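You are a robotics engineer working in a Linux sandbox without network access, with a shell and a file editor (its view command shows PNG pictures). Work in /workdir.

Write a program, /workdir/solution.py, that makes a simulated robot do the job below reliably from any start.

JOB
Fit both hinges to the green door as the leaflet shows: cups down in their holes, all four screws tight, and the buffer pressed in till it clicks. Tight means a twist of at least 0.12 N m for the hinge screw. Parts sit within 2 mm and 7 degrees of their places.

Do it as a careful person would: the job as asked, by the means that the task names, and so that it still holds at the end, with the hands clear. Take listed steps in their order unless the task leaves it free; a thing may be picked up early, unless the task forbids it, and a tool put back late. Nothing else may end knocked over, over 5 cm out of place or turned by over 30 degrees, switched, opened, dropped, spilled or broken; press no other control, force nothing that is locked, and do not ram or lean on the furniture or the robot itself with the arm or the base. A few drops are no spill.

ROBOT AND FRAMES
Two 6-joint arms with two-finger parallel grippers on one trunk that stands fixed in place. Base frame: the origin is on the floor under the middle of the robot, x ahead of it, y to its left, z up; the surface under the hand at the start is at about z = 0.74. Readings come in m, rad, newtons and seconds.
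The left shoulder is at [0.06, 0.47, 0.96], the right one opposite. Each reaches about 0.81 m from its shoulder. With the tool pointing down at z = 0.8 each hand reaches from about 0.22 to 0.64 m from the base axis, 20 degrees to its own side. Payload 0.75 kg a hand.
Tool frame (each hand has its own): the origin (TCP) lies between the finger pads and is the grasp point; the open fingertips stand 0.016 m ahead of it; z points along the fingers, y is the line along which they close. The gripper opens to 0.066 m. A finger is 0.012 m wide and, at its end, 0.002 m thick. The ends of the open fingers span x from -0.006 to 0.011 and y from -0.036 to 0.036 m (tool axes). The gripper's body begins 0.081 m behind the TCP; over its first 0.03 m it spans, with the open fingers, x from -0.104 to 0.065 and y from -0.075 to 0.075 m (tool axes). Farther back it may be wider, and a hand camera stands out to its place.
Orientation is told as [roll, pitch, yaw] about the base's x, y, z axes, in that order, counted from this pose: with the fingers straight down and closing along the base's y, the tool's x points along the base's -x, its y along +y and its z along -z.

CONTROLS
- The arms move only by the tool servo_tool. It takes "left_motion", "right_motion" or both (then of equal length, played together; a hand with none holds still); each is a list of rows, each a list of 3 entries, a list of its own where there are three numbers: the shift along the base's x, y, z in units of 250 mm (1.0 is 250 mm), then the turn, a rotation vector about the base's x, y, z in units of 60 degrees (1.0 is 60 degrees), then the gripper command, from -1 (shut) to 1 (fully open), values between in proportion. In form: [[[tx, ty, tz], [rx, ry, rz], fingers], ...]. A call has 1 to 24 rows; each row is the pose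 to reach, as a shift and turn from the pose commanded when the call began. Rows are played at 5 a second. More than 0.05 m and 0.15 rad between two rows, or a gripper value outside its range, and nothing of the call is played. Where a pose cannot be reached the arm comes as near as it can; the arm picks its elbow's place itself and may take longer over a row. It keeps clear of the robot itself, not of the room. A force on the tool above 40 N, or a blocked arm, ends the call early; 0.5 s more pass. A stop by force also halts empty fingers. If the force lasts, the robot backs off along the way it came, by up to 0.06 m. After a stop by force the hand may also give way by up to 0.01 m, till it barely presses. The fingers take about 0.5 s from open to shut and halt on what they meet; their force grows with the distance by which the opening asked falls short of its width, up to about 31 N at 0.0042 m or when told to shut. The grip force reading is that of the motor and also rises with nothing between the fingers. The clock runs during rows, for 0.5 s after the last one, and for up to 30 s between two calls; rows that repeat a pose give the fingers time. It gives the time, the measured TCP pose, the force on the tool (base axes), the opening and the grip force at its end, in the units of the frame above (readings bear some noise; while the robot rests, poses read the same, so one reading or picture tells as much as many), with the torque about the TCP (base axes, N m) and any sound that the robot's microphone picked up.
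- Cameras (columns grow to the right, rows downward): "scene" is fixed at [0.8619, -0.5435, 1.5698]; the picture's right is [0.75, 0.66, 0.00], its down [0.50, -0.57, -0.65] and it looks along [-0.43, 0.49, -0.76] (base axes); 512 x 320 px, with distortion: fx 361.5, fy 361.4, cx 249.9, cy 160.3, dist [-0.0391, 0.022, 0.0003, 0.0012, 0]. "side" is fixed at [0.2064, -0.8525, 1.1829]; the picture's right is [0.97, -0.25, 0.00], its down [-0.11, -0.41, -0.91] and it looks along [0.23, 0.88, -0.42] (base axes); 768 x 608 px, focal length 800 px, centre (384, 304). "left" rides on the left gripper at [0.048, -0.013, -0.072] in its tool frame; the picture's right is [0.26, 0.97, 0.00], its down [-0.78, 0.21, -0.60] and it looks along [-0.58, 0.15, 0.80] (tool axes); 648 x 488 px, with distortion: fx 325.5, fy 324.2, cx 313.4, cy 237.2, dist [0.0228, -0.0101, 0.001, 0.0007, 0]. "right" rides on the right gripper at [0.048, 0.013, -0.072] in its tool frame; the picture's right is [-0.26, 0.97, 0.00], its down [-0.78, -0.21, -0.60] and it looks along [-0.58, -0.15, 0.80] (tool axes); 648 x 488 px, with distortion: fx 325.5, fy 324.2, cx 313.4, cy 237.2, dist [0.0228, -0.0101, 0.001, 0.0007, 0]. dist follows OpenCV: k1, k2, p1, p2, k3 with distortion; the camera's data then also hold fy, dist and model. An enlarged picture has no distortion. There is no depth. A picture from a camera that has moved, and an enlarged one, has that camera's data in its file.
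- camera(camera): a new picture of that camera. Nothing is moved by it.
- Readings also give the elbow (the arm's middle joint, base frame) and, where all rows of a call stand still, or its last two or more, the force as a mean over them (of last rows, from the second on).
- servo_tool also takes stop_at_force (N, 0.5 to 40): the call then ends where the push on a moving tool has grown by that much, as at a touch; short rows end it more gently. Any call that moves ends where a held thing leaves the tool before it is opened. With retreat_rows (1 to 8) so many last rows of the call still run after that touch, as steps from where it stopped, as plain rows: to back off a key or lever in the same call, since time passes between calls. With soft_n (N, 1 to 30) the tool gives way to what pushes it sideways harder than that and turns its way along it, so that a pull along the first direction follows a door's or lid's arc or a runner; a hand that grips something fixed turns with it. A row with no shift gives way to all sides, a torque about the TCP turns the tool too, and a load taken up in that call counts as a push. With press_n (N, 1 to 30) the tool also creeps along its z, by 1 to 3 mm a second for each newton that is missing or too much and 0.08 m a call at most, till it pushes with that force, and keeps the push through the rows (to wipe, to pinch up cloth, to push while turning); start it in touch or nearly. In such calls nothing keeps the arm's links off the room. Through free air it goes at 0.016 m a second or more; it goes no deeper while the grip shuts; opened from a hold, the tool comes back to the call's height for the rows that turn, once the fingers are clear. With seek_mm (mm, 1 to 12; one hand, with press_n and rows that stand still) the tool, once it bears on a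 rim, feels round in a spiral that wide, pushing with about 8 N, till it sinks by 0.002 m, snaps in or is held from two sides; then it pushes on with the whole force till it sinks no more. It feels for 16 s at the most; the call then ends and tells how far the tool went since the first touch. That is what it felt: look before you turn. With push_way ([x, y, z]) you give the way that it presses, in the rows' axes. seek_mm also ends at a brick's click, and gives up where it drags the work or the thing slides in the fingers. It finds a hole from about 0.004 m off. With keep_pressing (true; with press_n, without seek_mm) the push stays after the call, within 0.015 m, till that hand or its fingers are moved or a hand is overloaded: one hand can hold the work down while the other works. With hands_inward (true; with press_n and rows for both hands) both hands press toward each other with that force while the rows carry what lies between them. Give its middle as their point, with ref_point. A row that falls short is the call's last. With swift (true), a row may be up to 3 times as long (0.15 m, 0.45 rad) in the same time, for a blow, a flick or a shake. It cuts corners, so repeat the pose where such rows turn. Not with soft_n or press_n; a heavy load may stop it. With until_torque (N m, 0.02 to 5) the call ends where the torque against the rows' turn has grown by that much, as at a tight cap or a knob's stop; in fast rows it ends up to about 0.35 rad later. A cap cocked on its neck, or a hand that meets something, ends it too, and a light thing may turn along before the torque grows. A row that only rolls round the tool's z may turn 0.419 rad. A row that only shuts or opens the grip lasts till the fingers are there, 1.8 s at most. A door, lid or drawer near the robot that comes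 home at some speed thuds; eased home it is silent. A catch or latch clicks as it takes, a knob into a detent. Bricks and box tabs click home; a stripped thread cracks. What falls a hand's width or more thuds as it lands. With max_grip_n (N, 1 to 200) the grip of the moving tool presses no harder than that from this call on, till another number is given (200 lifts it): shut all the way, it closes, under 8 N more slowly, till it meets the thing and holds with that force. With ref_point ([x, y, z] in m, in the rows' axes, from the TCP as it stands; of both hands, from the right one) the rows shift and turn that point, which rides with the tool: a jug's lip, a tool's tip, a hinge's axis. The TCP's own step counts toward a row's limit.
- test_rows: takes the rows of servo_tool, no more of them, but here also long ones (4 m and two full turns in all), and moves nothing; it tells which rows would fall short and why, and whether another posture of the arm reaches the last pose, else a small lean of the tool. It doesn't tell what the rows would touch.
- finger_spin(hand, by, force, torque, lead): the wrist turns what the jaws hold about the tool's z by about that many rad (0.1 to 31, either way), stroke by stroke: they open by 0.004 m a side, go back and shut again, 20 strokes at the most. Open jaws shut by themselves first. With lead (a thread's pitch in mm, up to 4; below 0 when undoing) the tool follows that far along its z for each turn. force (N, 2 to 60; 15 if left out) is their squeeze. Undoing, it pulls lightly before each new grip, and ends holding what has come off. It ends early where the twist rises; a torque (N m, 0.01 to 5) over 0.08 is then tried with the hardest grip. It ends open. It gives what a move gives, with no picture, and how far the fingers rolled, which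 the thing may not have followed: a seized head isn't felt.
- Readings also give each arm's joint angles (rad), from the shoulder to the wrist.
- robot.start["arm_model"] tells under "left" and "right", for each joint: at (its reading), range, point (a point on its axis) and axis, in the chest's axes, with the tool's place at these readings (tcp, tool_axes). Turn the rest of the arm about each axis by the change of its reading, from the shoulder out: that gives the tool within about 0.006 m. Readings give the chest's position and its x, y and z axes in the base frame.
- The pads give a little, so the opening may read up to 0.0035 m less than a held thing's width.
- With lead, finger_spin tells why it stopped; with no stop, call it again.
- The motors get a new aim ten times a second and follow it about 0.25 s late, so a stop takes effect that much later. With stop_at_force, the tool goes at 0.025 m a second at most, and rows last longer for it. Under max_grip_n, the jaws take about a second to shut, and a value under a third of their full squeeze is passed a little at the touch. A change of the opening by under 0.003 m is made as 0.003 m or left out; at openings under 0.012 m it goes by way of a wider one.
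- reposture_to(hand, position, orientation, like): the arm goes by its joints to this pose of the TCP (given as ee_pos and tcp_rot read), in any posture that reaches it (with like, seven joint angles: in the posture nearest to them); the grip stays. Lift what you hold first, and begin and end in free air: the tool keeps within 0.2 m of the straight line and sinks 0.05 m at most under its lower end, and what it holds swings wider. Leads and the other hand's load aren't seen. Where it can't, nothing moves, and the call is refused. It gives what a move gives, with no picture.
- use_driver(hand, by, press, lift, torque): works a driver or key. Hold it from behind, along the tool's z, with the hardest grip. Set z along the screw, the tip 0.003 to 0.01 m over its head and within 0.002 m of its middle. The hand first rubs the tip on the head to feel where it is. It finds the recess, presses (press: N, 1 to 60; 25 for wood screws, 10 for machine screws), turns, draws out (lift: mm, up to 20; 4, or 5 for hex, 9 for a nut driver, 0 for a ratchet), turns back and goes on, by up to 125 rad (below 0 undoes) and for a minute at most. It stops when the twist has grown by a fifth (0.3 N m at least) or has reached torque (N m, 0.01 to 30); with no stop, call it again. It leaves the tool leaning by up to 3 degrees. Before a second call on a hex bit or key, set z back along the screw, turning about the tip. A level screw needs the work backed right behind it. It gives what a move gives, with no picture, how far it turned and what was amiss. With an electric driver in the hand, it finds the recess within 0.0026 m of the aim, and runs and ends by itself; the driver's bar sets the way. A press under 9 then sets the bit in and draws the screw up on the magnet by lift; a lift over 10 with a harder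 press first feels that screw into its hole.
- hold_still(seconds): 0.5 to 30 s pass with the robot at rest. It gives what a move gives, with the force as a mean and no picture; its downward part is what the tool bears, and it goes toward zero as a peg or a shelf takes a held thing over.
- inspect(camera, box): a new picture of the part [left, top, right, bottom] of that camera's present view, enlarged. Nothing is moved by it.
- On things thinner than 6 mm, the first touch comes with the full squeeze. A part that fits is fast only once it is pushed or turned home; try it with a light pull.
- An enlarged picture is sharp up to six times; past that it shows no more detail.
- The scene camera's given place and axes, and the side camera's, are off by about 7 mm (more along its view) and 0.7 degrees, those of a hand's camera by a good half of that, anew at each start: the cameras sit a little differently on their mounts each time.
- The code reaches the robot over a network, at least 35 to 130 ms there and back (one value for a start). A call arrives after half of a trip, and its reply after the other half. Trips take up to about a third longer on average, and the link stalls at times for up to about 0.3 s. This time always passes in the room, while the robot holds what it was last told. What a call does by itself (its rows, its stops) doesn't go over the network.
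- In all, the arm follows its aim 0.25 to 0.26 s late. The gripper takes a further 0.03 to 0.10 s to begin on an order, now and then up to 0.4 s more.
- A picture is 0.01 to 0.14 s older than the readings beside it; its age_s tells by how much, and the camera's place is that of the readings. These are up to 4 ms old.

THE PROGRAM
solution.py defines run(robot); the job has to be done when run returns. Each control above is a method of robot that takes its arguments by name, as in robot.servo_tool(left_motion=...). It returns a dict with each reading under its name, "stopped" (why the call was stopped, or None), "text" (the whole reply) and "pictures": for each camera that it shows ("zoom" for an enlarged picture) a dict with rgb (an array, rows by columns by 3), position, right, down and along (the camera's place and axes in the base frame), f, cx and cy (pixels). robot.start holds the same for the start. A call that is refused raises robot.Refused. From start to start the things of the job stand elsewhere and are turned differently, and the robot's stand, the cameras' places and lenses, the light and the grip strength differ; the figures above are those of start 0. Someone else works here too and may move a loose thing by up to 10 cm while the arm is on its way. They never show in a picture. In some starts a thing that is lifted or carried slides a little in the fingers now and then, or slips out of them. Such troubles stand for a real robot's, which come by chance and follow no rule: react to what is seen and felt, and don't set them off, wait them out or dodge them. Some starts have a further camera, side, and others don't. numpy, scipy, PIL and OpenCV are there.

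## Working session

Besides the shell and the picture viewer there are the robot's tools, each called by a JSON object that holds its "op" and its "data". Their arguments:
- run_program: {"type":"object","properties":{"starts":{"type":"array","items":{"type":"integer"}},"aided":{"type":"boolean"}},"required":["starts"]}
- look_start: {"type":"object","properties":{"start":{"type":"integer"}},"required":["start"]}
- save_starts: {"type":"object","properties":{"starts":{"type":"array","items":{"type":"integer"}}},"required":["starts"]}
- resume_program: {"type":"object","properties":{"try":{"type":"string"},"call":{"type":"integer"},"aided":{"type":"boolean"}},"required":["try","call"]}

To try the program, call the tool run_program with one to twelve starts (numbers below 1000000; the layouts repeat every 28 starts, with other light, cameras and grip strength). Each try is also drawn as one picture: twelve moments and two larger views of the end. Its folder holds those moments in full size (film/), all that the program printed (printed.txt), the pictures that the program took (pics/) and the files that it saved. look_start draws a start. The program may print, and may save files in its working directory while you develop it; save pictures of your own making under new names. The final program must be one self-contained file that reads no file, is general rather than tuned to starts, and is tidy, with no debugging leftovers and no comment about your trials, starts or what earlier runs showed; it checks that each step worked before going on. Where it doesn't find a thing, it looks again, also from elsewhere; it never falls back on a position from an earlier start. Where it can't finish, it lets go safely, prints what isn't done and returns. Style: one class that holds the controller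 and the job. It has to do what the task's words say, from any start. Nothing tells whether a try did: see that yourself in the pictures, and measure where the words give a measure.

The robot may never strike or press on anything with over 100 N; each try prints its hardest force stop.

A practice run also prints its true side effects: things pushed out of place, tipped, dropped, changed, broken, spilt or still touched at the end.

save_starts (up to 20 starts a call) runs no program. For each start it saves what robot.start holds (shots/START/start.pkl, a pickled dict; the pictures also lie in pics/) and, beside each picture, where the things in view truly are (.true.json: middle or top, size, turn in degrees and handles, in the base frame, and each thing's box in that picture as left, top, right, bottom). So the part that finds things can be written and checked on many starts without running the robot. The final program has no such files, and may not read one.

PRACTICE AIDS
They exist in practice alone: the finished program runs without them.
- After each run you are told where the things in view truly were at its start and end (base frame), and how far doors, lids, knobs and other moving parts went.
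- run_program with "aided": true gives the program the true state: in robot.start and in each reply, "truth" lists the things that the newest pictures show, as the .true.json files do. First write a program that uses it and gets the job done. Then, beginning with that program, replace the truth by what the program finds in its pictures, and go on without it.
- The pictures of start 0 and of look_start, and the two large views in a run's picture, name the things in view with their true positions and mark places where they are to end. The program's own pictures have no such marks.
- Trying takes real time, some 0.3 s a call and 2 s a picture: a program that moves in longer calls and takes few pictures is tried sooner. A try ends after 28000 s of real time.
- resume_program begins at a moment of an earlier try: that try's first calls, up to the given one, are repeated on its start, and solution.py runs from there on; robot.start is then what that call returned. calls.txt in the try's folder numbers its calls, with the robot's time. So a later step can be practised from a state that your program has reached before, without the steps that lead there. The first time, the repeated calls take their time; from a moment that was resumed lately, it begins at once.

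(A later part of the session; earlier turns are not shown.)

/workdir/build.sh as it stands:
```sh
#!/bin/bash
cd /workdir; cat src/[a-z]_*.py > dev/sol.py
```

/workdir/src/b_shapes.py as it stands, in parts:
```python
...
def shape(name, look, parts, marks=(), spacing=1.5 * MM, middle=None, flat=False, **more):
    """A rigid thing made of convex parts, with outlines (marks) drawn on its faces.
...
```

View /workdir/tmp/a.png

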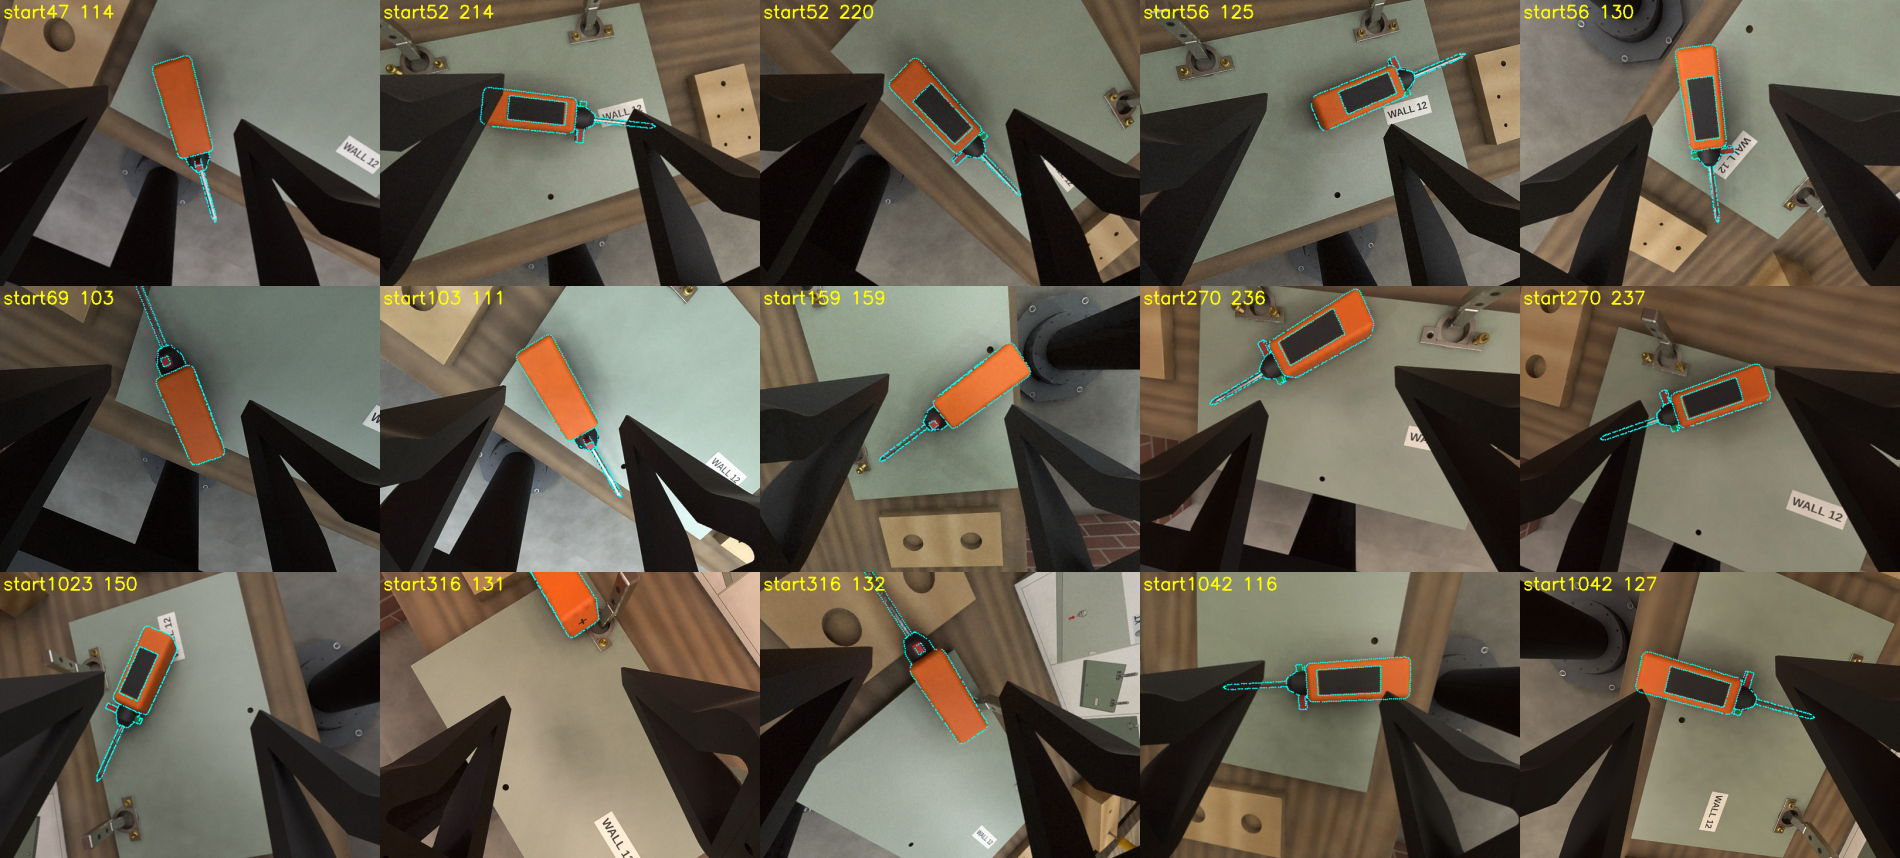

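```bash
cd /workdir && grep -n "\.rests\|places" dev/sol.py
```

```text
438:#   places            the rests in which it may be laid down, with the risk of each
454:    rests=attitudes((0, 0), (90, 0), (90, 47), (90, -47), (114, 180)), places={0: 1.5, 1: 0},
475:    spacing=0.7 * MM, rests=[ry(76.7 * DEG), ry(np.pi)], leanings=[np.eye(4)], places={0: 0}, spins=range(0, 360, 15),
485:    spacing=0.9 * MM, rests=[ry(90 * DEG), ry(np.pi)], leanings=[np.eye(4)], places={0: 0}, spins=range(0, 360, 15),
498:    leanings=[], places={0: 0, 1: 0.5, 2: 0.5}, spins=both_ways(0, 5, 12, 24), round=False, mass=0.37, lift=0.03,
583:    for rest in kind.rests:
1461:        for group in (None, kind.rests, kind.leanings, kind.rests):
1491:        """Find so many things of a kind, looking closely at the likeliest places in the views so far."""
1733:    def free_places(self, thing, attitude=None):
1736:        ways = [(kind.rests[k], risk) for k, risk in kind.places.items()] if attitude is None else [(attitude, 0)]
1740:        places, risk = map(np.array, zip(*((self.door.pose @ resting(kind, rz(angle) @ way, x, y, 0), risk + brink)
1742:        hulls, boxes = spread(places, kind.hull), self.obstacles(thing, self.door, self.unseen)
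1744:        return places[free], risk[free]
1752:        places, risk = self.free_places(thing)
1754:        cost = self.grip_costs(thing, places, kind.lift, tall, part=slice(-11, None, 2))[1]
1757:            heights = (places @ grip.tool)[:, 2] @ np.c_[balls[:, :3], np.ones(len(balls))].T - balls[:, 3]
1763:        return places, from_place, from_grip + own
1927:    def set_down(self, arm, places, extra=0.0):
1928:        """Lay the held thing down at the best of some places, let it go and see how it has come to rest.
1936:            choices = [(shift(0, 0, drop) @ places, extra) for drop in (0, 0.006, 0.014)]
1938:                poses, risk = self.free_places(thing, DOWN @ ry(-35 * DEG) @ arm.grip.hold)
1957:        places, risk = self.free_places(arm.held)
1960:            self.set_down(arm, places, risk + 15 * side * places[:, 1, 3])
1987:                places, from_place, _ = self.prospects(thing, targets(), lift)
1988:                detour = self.choose_pose(arm, places, thing.kind.lift, from_place)[0]
1990:                    self.set_down(arm, places, from_place if np.isfinite(detour) else 0)
```

```bash
cd /workdir && ./build.sh && cp dev/sol.py solution.py && cp dev/sol.py versions/v4.py && awk 'length>120' solution.py; python -c "import solution" && python -m pyflakes solution.py 2>/dev/null
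```

```text
(no output)
```

{"op": "run_program", "data": {"starts": [1050,1051,1052,1053,1054,1055,1056,1057]}}

```text
start 1050: the program ran to its end; ended at 1460 s after 656 calls; force stops 0; side effects: none; picture: runs/074_start1050/film.png
truly, at the start (base frame, m): concealed hinge middle [0.707, 0.359, 0.783], turned 108.0 degrees; concealed hinge middle [0.389, 0.484, 0.783], turned -155.0 degrees; hinge screw middle [0.352, 0.126, 0.744], turned 47.0 degrees; hinge screw middle [0.335, -0.057, 0.744], turned 162.0 degrees; hinge screw middle [0.334, -0.03, 0.744], turned -127.0 degrees; hinge screw middle [0.517, -0.33, 0.744], turned -124.0 degrees; door buffer middle [0.559, -0.234, 0.748], turned -170.0 degrees; screw block middle [0.445, -0.25, 0.749], turned -90.0 degrees; electric cross screwdriver middle [0.636, -0.243, 0.899], turned -80.0 degrees; wall unit door middle [0.505, 0.05, 0.749], turned -90.0 degrees; way bar (green end pushed in: it drives in; red: o middle [0.631, -0.244, 0.848], slid to 0.005 (shut -0.005, open 0.005); electric cross screwdriver shaft middle [0.636, -0.243, 0.795], turned to -0.0 degrees (shut 0.0, open 360.0); hinge block middle [0.515, 0.36, 0.749], turned -90.0 degrees; cross screwdriver middle [0.651, -0.325, 0.841], turned -80.0 degrees; tool block middle [0.644, -0.284, 0.775], turned -80.0 degrees
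truly, at the end (base frame, m): concealed hinge middle [0.619, -0.063, 0.789], turned -89.0 degrees; concealed hinge middle [0.619, 0.167, 0.789], turned -90.0 degrees; hinge screw middle [0.606, 0.143, 0.755], turned 73.0 degrees; hinge screw middle [0.606, -0.039, 0.755], turned 89.0 degrees; hinge screw middle [0.606, 0.191, 0.755], turned 60.0 degrees; hinge screw middle [0.607, -0.087, 0.755], turned 104.0 degrees; door buffer middle [0.403, 0.052, 0.758], turned -159.0 degrees; screw block middle [0.445, -0.25, 0.749], turned -90.0 degrees; hinge block middle [0.515, 0.36, 0.749], turned -90.0 degrees
truly, parts that move: way bar (green end pushed in: it drives in; red: o slides from -5 (shut) to 5 (open) mm: 5 at the start, 5 to 5 on the way, 5 at the end; electric cross screwdriver shaft turns from 0 (shut) to 360 (open) degrees: -0 at the start, -8115.5 to 0.2 on the way, -8115.3 at the end
0 s: find the parts and the tools
264 s: fit hinge 1
387 s: fit hinge 2
467 s: set screw 3
  trouble: the screw left the fingers
558 s: see whether a screw is in its hole
594 s: set screw 3
688 s: set screw 1
802 s: set screw 4
911 s: set screw 2
975 s: tighten screw 1
1051 s: tighten screw 2
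1082 s: tighten screw 3
1172 s: tighten screw 4
1206 s: put the driver back
1285 s: set the buffer
1421 s: press the buffer in
The hinges, their screws and the buffer are fitted.

start 1051: the program ran to its end; ended at 1547 s after 712 calls; force stops 0; side effects: none; picture: runs/074_start1051/film.png
truly, at the start (base frame, m): concealed hinge middle [0.375, 0.263, 0.763], turned 132.0 degrees; concealed hinge middle [0.605, 0.477, 0.783], turned 133.0 degrees; hinge screw middle [0.429, -0.433, 0.744], turned -141.0 degrees; hinge screw middle [0.349, -0.343, 0.744], turned -140.0 degrees; hinge screw middle [0.336, -0.288, 0.744], turned -59.0 degrees; hinge screw middle [0.449, -0.339, 0.744], turned 101.0 degrees; door buffer middle [0.482, -0.364, 0.748], turned 104.0 degrees; screw block middle [0.445, -0.25, 0.749], turned -90.0 degrees; wall unit door middle [0.505, 0.05, 0.749], turned -90.0 degrees; electric cross screwdriver middle [0.709, -0.263, 0.899], turned -75.0 degrees; way bar (green end pushed in: it drives in; red: o middle [0.704, -0.264, 0.848], slid to 0.005 (shut -0.005, open 0.005); cross screwdriver middle [0.732, -0.343, 0.841], turned -75.0 degrees; electric cross screwdriver shaft middle [0.709, -0.262, 0.795], turned to -0.0 degrees (shut 0.0, open 360.0)
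truly, at the end (base frame, m): concealed hinge middle [0.616, -0.065, 0.789], turned -91.0 degrees; concealed hinge middle [0.615, 0.165, 0.789], turned -91.0 degrees; hinge screw middle [0.604, -0.041, 0.755], turned 90.0 degrees; hinge screw middle [0.603, 0.189, 0.755], turned -4.0 degrees; hinge screw middle [0.604, -0.089, 0.755], turned 81.0 degrees; hinge screw middle [0.603, 0.141, 0.755], turned 75.0 degrees; door buffer middle [0.4, 0.049, 0.758], turned 173.0 degrees; screw block middle [0.445, -0.25, 0.749], turned -90.0 degrees; hinge block middle [0.52, 0.371, 0.749], turned -65.0 degrees
truly, parts that move: way bar (green end pushed in: it drives in; red: o slides from -5 (shut) to 5 (open) mm: 5 at the start, 5 to 5 on the way, 5 at the end; electric cross screwdriver shaft turns from 0 (shut) to 360 (open) degrees: -0 at the start, -12031.7 to 0.3 on the way, -12031.6 at the end
0 s: find the parts and the tools
226 s: fit hinge 1
339 s: fit hinge 2
467 s: set screw 3
585 s: set screw 1
  trouble: the hole is not where it was
693 s: find the door
708 s: set screw 1
756 s: set screw 4
875 s: set screw 2
943 s: tighten screw 1
1031 s: tighten screw 2
  trouble: the screw has not gone down
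1063 s: see whether a screw is in its hole
1091 s: tighten screw 2
  trouble: the screw has not gone down
1151 s: see whether a screw is in its hole
1178 s: tighten screw 2
1234 s: tighten screw 3
1317 s: tighten screw 4
1348 s: put the driver back
1427 s: set the buffer
1501 s: press the buffer in
The hinges, their screws and the buffer are fitted.

start 1052: the program ran to its end; ended at 1472 s after 660 calls; force stops 0; side effects: none; picture: runs/074_start1052/film.png
truly, at the start (base frame, m): concealed hinge middle [0.695, 0.428, 0.783], turned -150.0 degrees; concealed hinge middle [0.406, 0.476, 0.783], turned -99.0 degrees; hinge screw middle [0.375, -0.322, 0.744], turned -148.0 degrees; hinge screw middle [0.545, -0.372, 0.744], turned 151.0 degrees; hinge screw middle [0.347, -0.028, 0.744], turned 109.0 degrees; hinge screw middle [0.344, -0.211, 0.744], turned -173.0 degrees; door buffer middle [0.532, -0.244, 0.748], turned 119.0 degrees; wall unit door middle [0.505, 0.05, 0.749], turned -90.0 degrees; hinge block middle [0.515, 0.36, 0.749], turned -90.0 degrees; screw block middle [0.452, -0.233, 0.749], turned -86.0 degrees; electric cross screwdriver middle [0.685, -0.252, 0.899], turned -111.0 degrees; cross screwdriver middle [0.656, -0.33, 0.841], turned -111.0 degrees; way bar (green end pushed in: it drives in; red: o middle [0.681, -0.25, 0.848], slid to 0.005 (shut -0.005, open 0.005)
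truly, at the end (base frame, m): concealed hinge middle [0.613, -0.069, 0.789], turned -92.0 degrees; concealed hinge middle [0.618, 0.161, 0.789], turned -91.0 degrees; hinge screw middle [0.601, -0.045, 0.755], turned 106.0 degrees; hinge screw middle [0.6, -0.093, 0.755], turned -106.0 degrees; hinge screw middle [0.605, 0.137, 0.755], turned 157.0 degrees; hinge screw middle [0.606, 0.185, 0.755], turned 55.0 degrees; door buffer middle [0.4, 0.05, 0.758], turned -132.0 degrees; hinge block middle [0.515, 0.36, 0.749], turned -90.0 degrees; screw block middle [0.447, -0.234, 0.749], turned -86.0 degrees
truly, parts that move: way bar (green end pushed in: it drives in; red: o slides from -5 (shut) to 5 (open) mm: 5 at the start, 5 to 5 on the way, 5 at the end; electric cross screwdriver shaft turns from 0 (shut) to 360 (open) degrees: -0 at the start, -8176.7 to 0.2 on the way, -8176.6 at the end
0 s: find the parts and the tools
232 s: fit hinge 1
358 s: fit hinge 2
427 s: set screw 3
590 s: set screw 1
  trouble: the screw left the fingers
654 s: see whether a screw is in its hole
694 s: set screw 1
846 s: set screw 4
960 s: set screw 2
1022 s: tighten screw 1
1091 s: tighten screw 2
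1124 s: tighten screw 3
1212 s: tighten screw 4
1245 s: put the driver back
1322 s: set the buffer
1428 s: press the buffer in
The hinges, their screws and the buffer are fitted.

start 1053: the program ran to its end; ended at 1515 s after 668 calls; force stops 0; side effects: none; picture: runs/074_start1053/film.png
truly, at the start (base frame, m): concealed hinge middle [0.656, 0.429, 0.783], turned -154.0 degrees; concealed hinge middle [0.675, 0.249, 0.762], turned -160.0 degrees; hinge screw middle [0.337, -0.243, 0.744], turned -153.0 degrees; hinge screw middle [0.47, -0.327, 0.744], turned -88.0 degrees; hinge screw middle [0.342, -0.051, 0.744], turned 88.0 degrees; hinge screw middle [0.402, -0.339, 0.744], turned 179.0 degrees; door buffer middle [0.335, -0.126, 0.748], turned -18.0 degrees; electric cross screwdriver middle [0.595, -0.243, 0.899], turned -54.0 degrees; screw block middle [0.445, -0.25, 0.749], turned -90.0 degrees; way bar (green end pushed in: it drives in; red: o middle [0.592, -0.246, 0.848], slid to 0.005 (shut -0.005, open 0.005); electric cross screwdriver shaft middle [0.596, -0.243, 0.795], turned to -0.0 degrees (shut 0.0, open 360.0); wall unit door middle [0.505, 0.05, 0.749], turned -90.0 degrees; cross screwdriver middle [0.646, -0.31, 0.841], turned -54.0 degrees; tool block middle [0.621, -0.277, 0.775], turned -54.0 degrees
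truly, at the end (base frame, m): concealed hinge middle [0.617, 0.164, 0.789], turned -89.0 degrees; concealed hinge middle [0.616, -0.066, 0.789], turned -90.0 degrees; hinge screw middle [0.604, 0.188, 0.755], turned 45.0 degrees; hinge screw middle [0.604, -0.09, 0.755], turned 76.0 degrees; hinge screw middle [0.604, 0.14, 0.755], turned 72.0 degrees; hinge screw middle [0.604, -0.042, 0.755], turned 69.0 degrees; door buffer middle [0.401, 0.049, 0.758], turned -67.0 degrees; screw block middle [0.445, -0.25, 0.749], turned -90.0 degrees; electric cross screwdriver middle [0.596, -0.24, 0.899], turned -47.0 degrees; hinge block middle [0.515, 0.36, 0.749], turned -90.0 degrees
truly, parts that move: way bar (green end pushed in: it drives in; red: o slides from -5 (shut) to 5 (open) mm: 5 at the start, 5 to 5 on the way, 5 at the end; electric cross screwdriver shaft turns from 0 (shut) to 360 (open) degrees: -0 at the start, -7913 to 0.1 on the way, -7912.9 at the end
0 s: find the parts and the tools
233 s: fit hinge 1
  trouble: no grip brings the hinge to its place
239 s: fit hinge 1
393 s: fit hinge 2
  trouble: the hinge left the fingers
435 s: fit hinge 2
592 s: set screw 3
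739 s: set screw 1
860 s: set screw 4
1024 s: set screw 2
1087 s: tighten screw 1
1161 s: tighten screw 2
1192 s: tighten screw 3
1272 s: tighten screw 4
1303 s: put the driver back
1375 s: set the buffer
1476 s: press the buffer in
The hinges, their screws and the buffer are fitted.

start 1054: the program ran to its end; ended at 1533 s after 663 calls; force stops 0; side effects: none; picture: runs/074_start1054/film.png
truly, at the start (base frame, m): concealed hinge middle [0.378, 0.278, 0.783], turned 98.0 degrees; concealed hinge middle [0.709, 0.339, 0.783], turned -28.0 degrees; hinge screw middle [0.341, -0.26, 0.744], turned -159.0 degrees; hinge screw middle [0.588, -0.243, 0.744], turned -151.0 degrees; hinge screw middle [0.516, -0.459, 0.744], turned -167.0 degrees; hinge screw middle [0.325, -0.147, 0.744], turned -161.0 degrees; door buffer middle [0.53, -0.294, 0.748], turned -15.0 degrees; screw block middle [0.445, -0.3, 0.749], turned -90.0 degrees; electric cross screwdriver middle [0.671, -0.279, 0.899], turned -63.0 degrees; way bar (green end pushed in: it drives in; red: o middle [0.667, -0.281, 0.848], slid to 0.005 (shut -0.005, open 0.005); wall unit door middle [0.505, 0.0, 0.749], turned -90.0 degrees; electric cross screwdriver shaft middle [0.672, -0.279, 0.795], turned to -0.0 degrees (shut 0.0, open 360.0); cross screwdriver middle [0.71, -0.353, 0.841], turned -63.0 degrees; tool block middle [0.691, -0.317, 0.775], turned -63.0 degrees
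truly, at the end (base frame, m): concealed hinge middle [0.616, -0.118, 0.789], turned -90.0 degrees; concealed hinge middle [0.617, 0.112, 0.789], turned -88.0 degrees; hinge screw middle [0.605, 0.136, 0.755], turned -5.0 degrees; hinge screw middle [0.605, 0.088, 0.755], turned 27.0 degrees; hinge screw middle [0.603, -0.094, 0.755], turned 78.0 degrees; hinge screw middle [0.603, -0.142, 0.755], turned 85.0 degrees; door buffer middle [0.401, -0.001, 0.758], turned -41.0 degrees; screw block middle [0.445, -0.3, 0.749], turned -90.0 degrees; hinge block middle [0.515, 0.31, 0.749], turned -90.0 degrees
truly, parts that move: way bar (green end pushed in: it drives in; red: o slides from -5 (shut) to 5 (open) mm: 5 at the start, 5 to 5 on the way, 5 at the end; electric cross screwdriver shaft turns from 0 (shut) to 360 (open) degrees: -0 at the start, -7765.6 to 0.8 on the way, -7765.4 at the end
0 s: find the parts and the tools
234 s: fit hinge 1
365 s: fit hinge 2
476 s: set screw 3
600 s: see whether a screw is in its hole
632 s: set screw 3
768 s: set screw 1
834 s: set screw 4
957 s: set screw 2
1024 s: tighten screw 1
1098 s: tighten screw 2
1134 s: tighten screw 3
1222 s: tighten screw 4
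1256 s: put the driver back
1343 s: set the buffer
  trouble: the door is not where it was
1434 s: find the door
1450 s: set the buffer
1490 s: press the buffer in
The hinges, their screws and the buffer are fitted.

start 1055: the program ran to its end; ended at 1403 s after 616 calls; force stops 0; side effects: none; picture: runs/074_start1055/film.png
truly, at the start (base frame, m): concealed hinge middle [0.375, 0.362, 0.763], turned 101.0 degrees; concealed hinge middle [0.703, 0.292, 0.783], turned -132.0 degrees; hinge screw middle [0.4, -0.225, 0.744], turned 102.0 degrees; hinge screw middle [0.399, -0.096, 0.744], turned -107.0 degrees; hinge screw middle [0.413, -0.394, 0.744], turned 146.0 degrees; hinge screw middle [0.598, -0.3, 0.744], turned -115.0 degrees; door buffer middle [0.57, -0.238, 0.748], turned -54.0 degrees; screw block middle [0.495, -0.3, 0.749], turned -90.0 degrees; electric cross screwdriver middle [0.744, -0.284, 0.899], turned -85.0 degrees; wall unit door middle [0.555, 0.0, 0.749], turned -90.0 degrees; hinge block middle [0.509, 0.297, 0.749], turned -91.0 degrees; cross screwdriver middle [0.752, -0.368, 0.841], turned -85.0 degrees; way bar (green end pushed in: it drives in; red: o middle [0.739, -0.285, 0.848], slid to 0.005 (shut -0.005, open 0.005); electric cross screwdriver shaft middle [0.745, -0.284, 0.795], turned to -0.0 degrees (shut 0.0, open 360.0); tool block middle [0.748, -0.327, 0.775], turned -85.0 degrees
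truly, at the end (base frame, m): concealed hinge middle [0.659, 0.109, 0.789], turned -88.0 degrees; concealed hinge middle [0.661, -0.121, 0.789], turned -88.0 degrees; hinge screw middle [0.647, 0.132, 0.755], turned 42.0 degrees; hinge screw middle [0.647, 0.084, 0.755], turned 37.0 degrees; hinge screw middle [0.649, -0.098, 0.755], turned 101.0 degrees; hinge screw middle [0.649, -0.146, 0.755], turned 104.0 degrees; door buffer middle [0.445, -0.008, 0.758], turned 171.0 degrees; screw block middle [0.495, -0.3, 0.749], turned -90.0 degrees; hinge block middle [0.509, 0.297, 0.749], turned -91.0 degrees
truly, parts that move: way bar (green end pushed in: it drives in; red: o slides from -5 (shut) to 5 (open) mm: 5 at the start, 5 to 5 on the way, 5 at the end; electric cross screwdriver shaft turns from 0 (shut) to 360 (open) degrees: -0 at the start, -7883.3 to 1 on the way, -7883.1 at the end
0 s: find the parts and the tools
241 s: draw the door within reach
307 s: fit hinge 1
434 s: fit hinge 2
543 s: set screw 3
616 s: set screw 1
730 s: set screw 4
858 s: set screw 2
937 s: tighten screw 1
1009 s: tighten screw 2
1042 s: tighten screw 3
1138 s: tighten screw 4
1174 s: put the driver back
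1259 s: set the buffer
1366 s: press the buffer in
The hinges, their screws and the buffer are fitted.

start 1056: the program ran to its end; ended at 1201 s after 557 calls; force stops 0; side effects: none; picture: runs/074_start1056/film.png
truly, at the start (base frame, m): concealed hinge middle [0.397, 0.18, 0.789], turned -94.0 degrees; concealed hinge middle [0.414, 0.33, 0.783], turned 93.0 degrees; hinge screw middle [0.344, -0.247, 0.744], turned -159.0 degrees; hinge screw middle [0.487, -0.56, 0.744], turned 161.0 degrees; hinge screw middle [0.605, -0.425, 0.744], turned -85.0 degrees; hinge screw middle [0.581, -0.387, 0.744], turned -64.0 degrees; door buffer middle [0.526, -0.411, 0.748], turned -6.0 degrees; screw block middle [0.445, -0.4, 0.749], turned -90.0 degrees; hinge block middle [0.444, 0.177, 0.749], turned -94.0 degrees; wall unit door middle [0.505, -0.1, 0.749], turned -90.0 degrees; electric cross screwdriver middle [0.708, -0.381, 0.899], turned -88.0 degrees; way bar (green end pushed in: it drives in; red: o middle [0.704, -0.382, 0.848], slid to 0.005 (shut -0.005, open 0.005)
truly, at the end (base frame, m): concealed hinge middle [0.625, -0.202, 0.789], turned -90.0 degrees; concealed hinge middle [0.626, 0.029, 0.789], turned -90.0 degrees; hinge screw middle [0.613, 0.005, 0.755], turned 70.0 degrees; hinge screw middle [0.612, -0.177, 0.755], turned 47.0 degrees; hinge screw middle [0.614, 0.053, 0.755], turned 22.0 degrees; hinge screw middle [0.612, -0.225, 0.755], turned 82.0 degrees; door buffer middle [0.41, -0.085, 0.758], turned -10.0 degrees; screw block middle [0.44, -0.399, 0.749], turned -91.0 degrees
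truly, parts that move: way bar (green end pushed in: it drives in; red: o slides from -5 (shut) to 5 (open) mm: 5 at the start, 5 to 5 on the way, 5 at the end; electric cross screwdriver shaft turns from 0 (shut) to 360 (open) degrees: -0 at the start, -8518.8 to 0.4 on the way, -8518.4 at the end
0 s: find the parts and the tools
222 s: draw the door within reach
322 s: fit hinge 1
377 s: fit hinge 2
441 s: set screw 3
505 s: set screw 1
567 s: set screw 4
674 s: set screw 2
747 s: tighten screw 1
848 s: tighten screw 2
882 s: tighten screw 3
914 s: tighten screw 4
962 s: put the driver back
991 s: shift the door back
1049 s: set the buffer
  trouble: no grip brings the buffer to its place
1056 s: set the buffer
1165 s: press the buffer in
The hinges, their screws and the buffer are fitted.

start 1057: the program ran to its end; ended at 1795 s after 794 calls; force stops 0; side effects: none; picture: runs/074_start1057/film.png
truly, at the start (base frame, m): concealed hinge middle [0.413, 0.346, 0.789], turned -57.0 degrees; concealed hinge middle [0.712, 0.348, 0.783], turned 177.0 degrees; hinge screw middle [0.533, -0.346, 0.744], turned -130.0 degrees; hinge screw middle [0.363, -0.318, 0.744], turned -51.0 degrees; hinge screw middle [0.34, -0.22, 0.744], turned -124.0 degrees; hinge screw middle [0.549, -0.234, 0.744], turned 5.0 degrees; door buffer middle [0.335, -0.105, 0.748], turned 166.0 degrees; screw block middle [0.445, -0.25, 0.749], turned -90.0 degrees; electric cross screwdriver middle [0.613, -0.236, 0.899], turned -80.0 degrees; way bar (green end pushed in: it drives in; red: o middle [0.608, -0.237, 0.848], slid to 0.005 (shut -0.005, open 0.005); electric cross screwdriver shaft middle [0.613, -0.236, 0.795], turned to -0.0 degrees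 (shut 0.0, open 360.0); cross screwdriver middle [0.629, -0.318, 0.841], turned -80.0 degrees; wall unit door middle [0.505, 0.05, 0.749], turned -90.0 degrees; tool block middle [0.621, -0.278, 0.775], turned -80.0 degrees; hinge block middle [0.452, 0.372, 0.749], turned -57.0 degrees
truly, at the end (base frame, m): concealed hinge middle [0.617, 0.165, 0.789], turned -91.0 degrees; concealed hinge middle [0.614, -0.064, 0.789], turned -91.0 degrees; hinge screw middle [0.602, -0.088, 0.755], turned 135.0 degrees; hinge screw middle [0.602, -0.04, 0.755], turned 86.0 degrees; hinge screw middle [0.604, 0.142, 0.755], turned 40.0 degrees; hinge screw middle [0.605, 0.19, 0.755], turned 62.0 degrees; door buffer middle [0.4, 0.052, 0.758], turned -171.0 degrees; hinge block middle [0.452, 0.372, 0.749], turned -57.0 degrees; screw block middle [0.444, -0.25, 0.749], turned -90.0 degrees; cross screwdriver middle [0.627, -0.318, 0.841], turned -79.0 degrees
truly, parts that move: way bar (green end pushed in: it drives in; red: o slides from -5 (shut) to 5 (open) mm: 5 at the start, 5 to 5 on the way, 5 at the end; electric cross screwdriver shaft turns from 0 (shut) to 360 (open) degrees: -0 at the start, -7991.8 to 0.1 on the way, -7991.3 at the end
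0 s: find the parts and the tools
247 s: fit hinge 1
376 s: fit hinge 2
543 s: set screw 3
  trouble: no grip brings the screw to its place
547 s: set screw 3
671 s: set screw 1
  trouble: the screw does not find its hole
780 s: set screw 1
  trouble: the screw left the fingers
819 s: set screw 1
978 s: set screw 4
1114 s: set screw 2
  trouble: the screw does not find its hole
1266 s: set screw 2
1332 s: tighten screw 1
1408 s: tighten screw 2
1440 s: tighten screw 3
1534 s: tighten screw 4
1570 s: put the driver back
1688 s: set the buffer
1751 s: press the buffer in
The hinges, their screws and the buffer are fitted.
```

```bash
cd /workdir && ls runs/074_start1057/film | tail -4 && python - <<'EOF'
import cv2,glob,numpy as np
ims=[]
for s in range(1050,1058):
    f=sorted(glob.glob(f'runs/074_start{s}/film/11_*.png'))
    f=[x for x in f if 'scene' in x] or f
    im=cv2.imread(f[0]); im=cv2.resize(im,(480,int(480*im.shape[0]/im.shape[1]))); cv2.putText(im,str(s),(5,25),0,.8,(0,255,255),2); ims.append(im)
cv2.imwrite('tmp/a.png',np.vstack([np.hstack(ims[:4]),np.hstack(ims[4:])]))
EOF
```

```text
08_1018s.png
09_1254s.png
10_1467s.png
11_1795s.png
```

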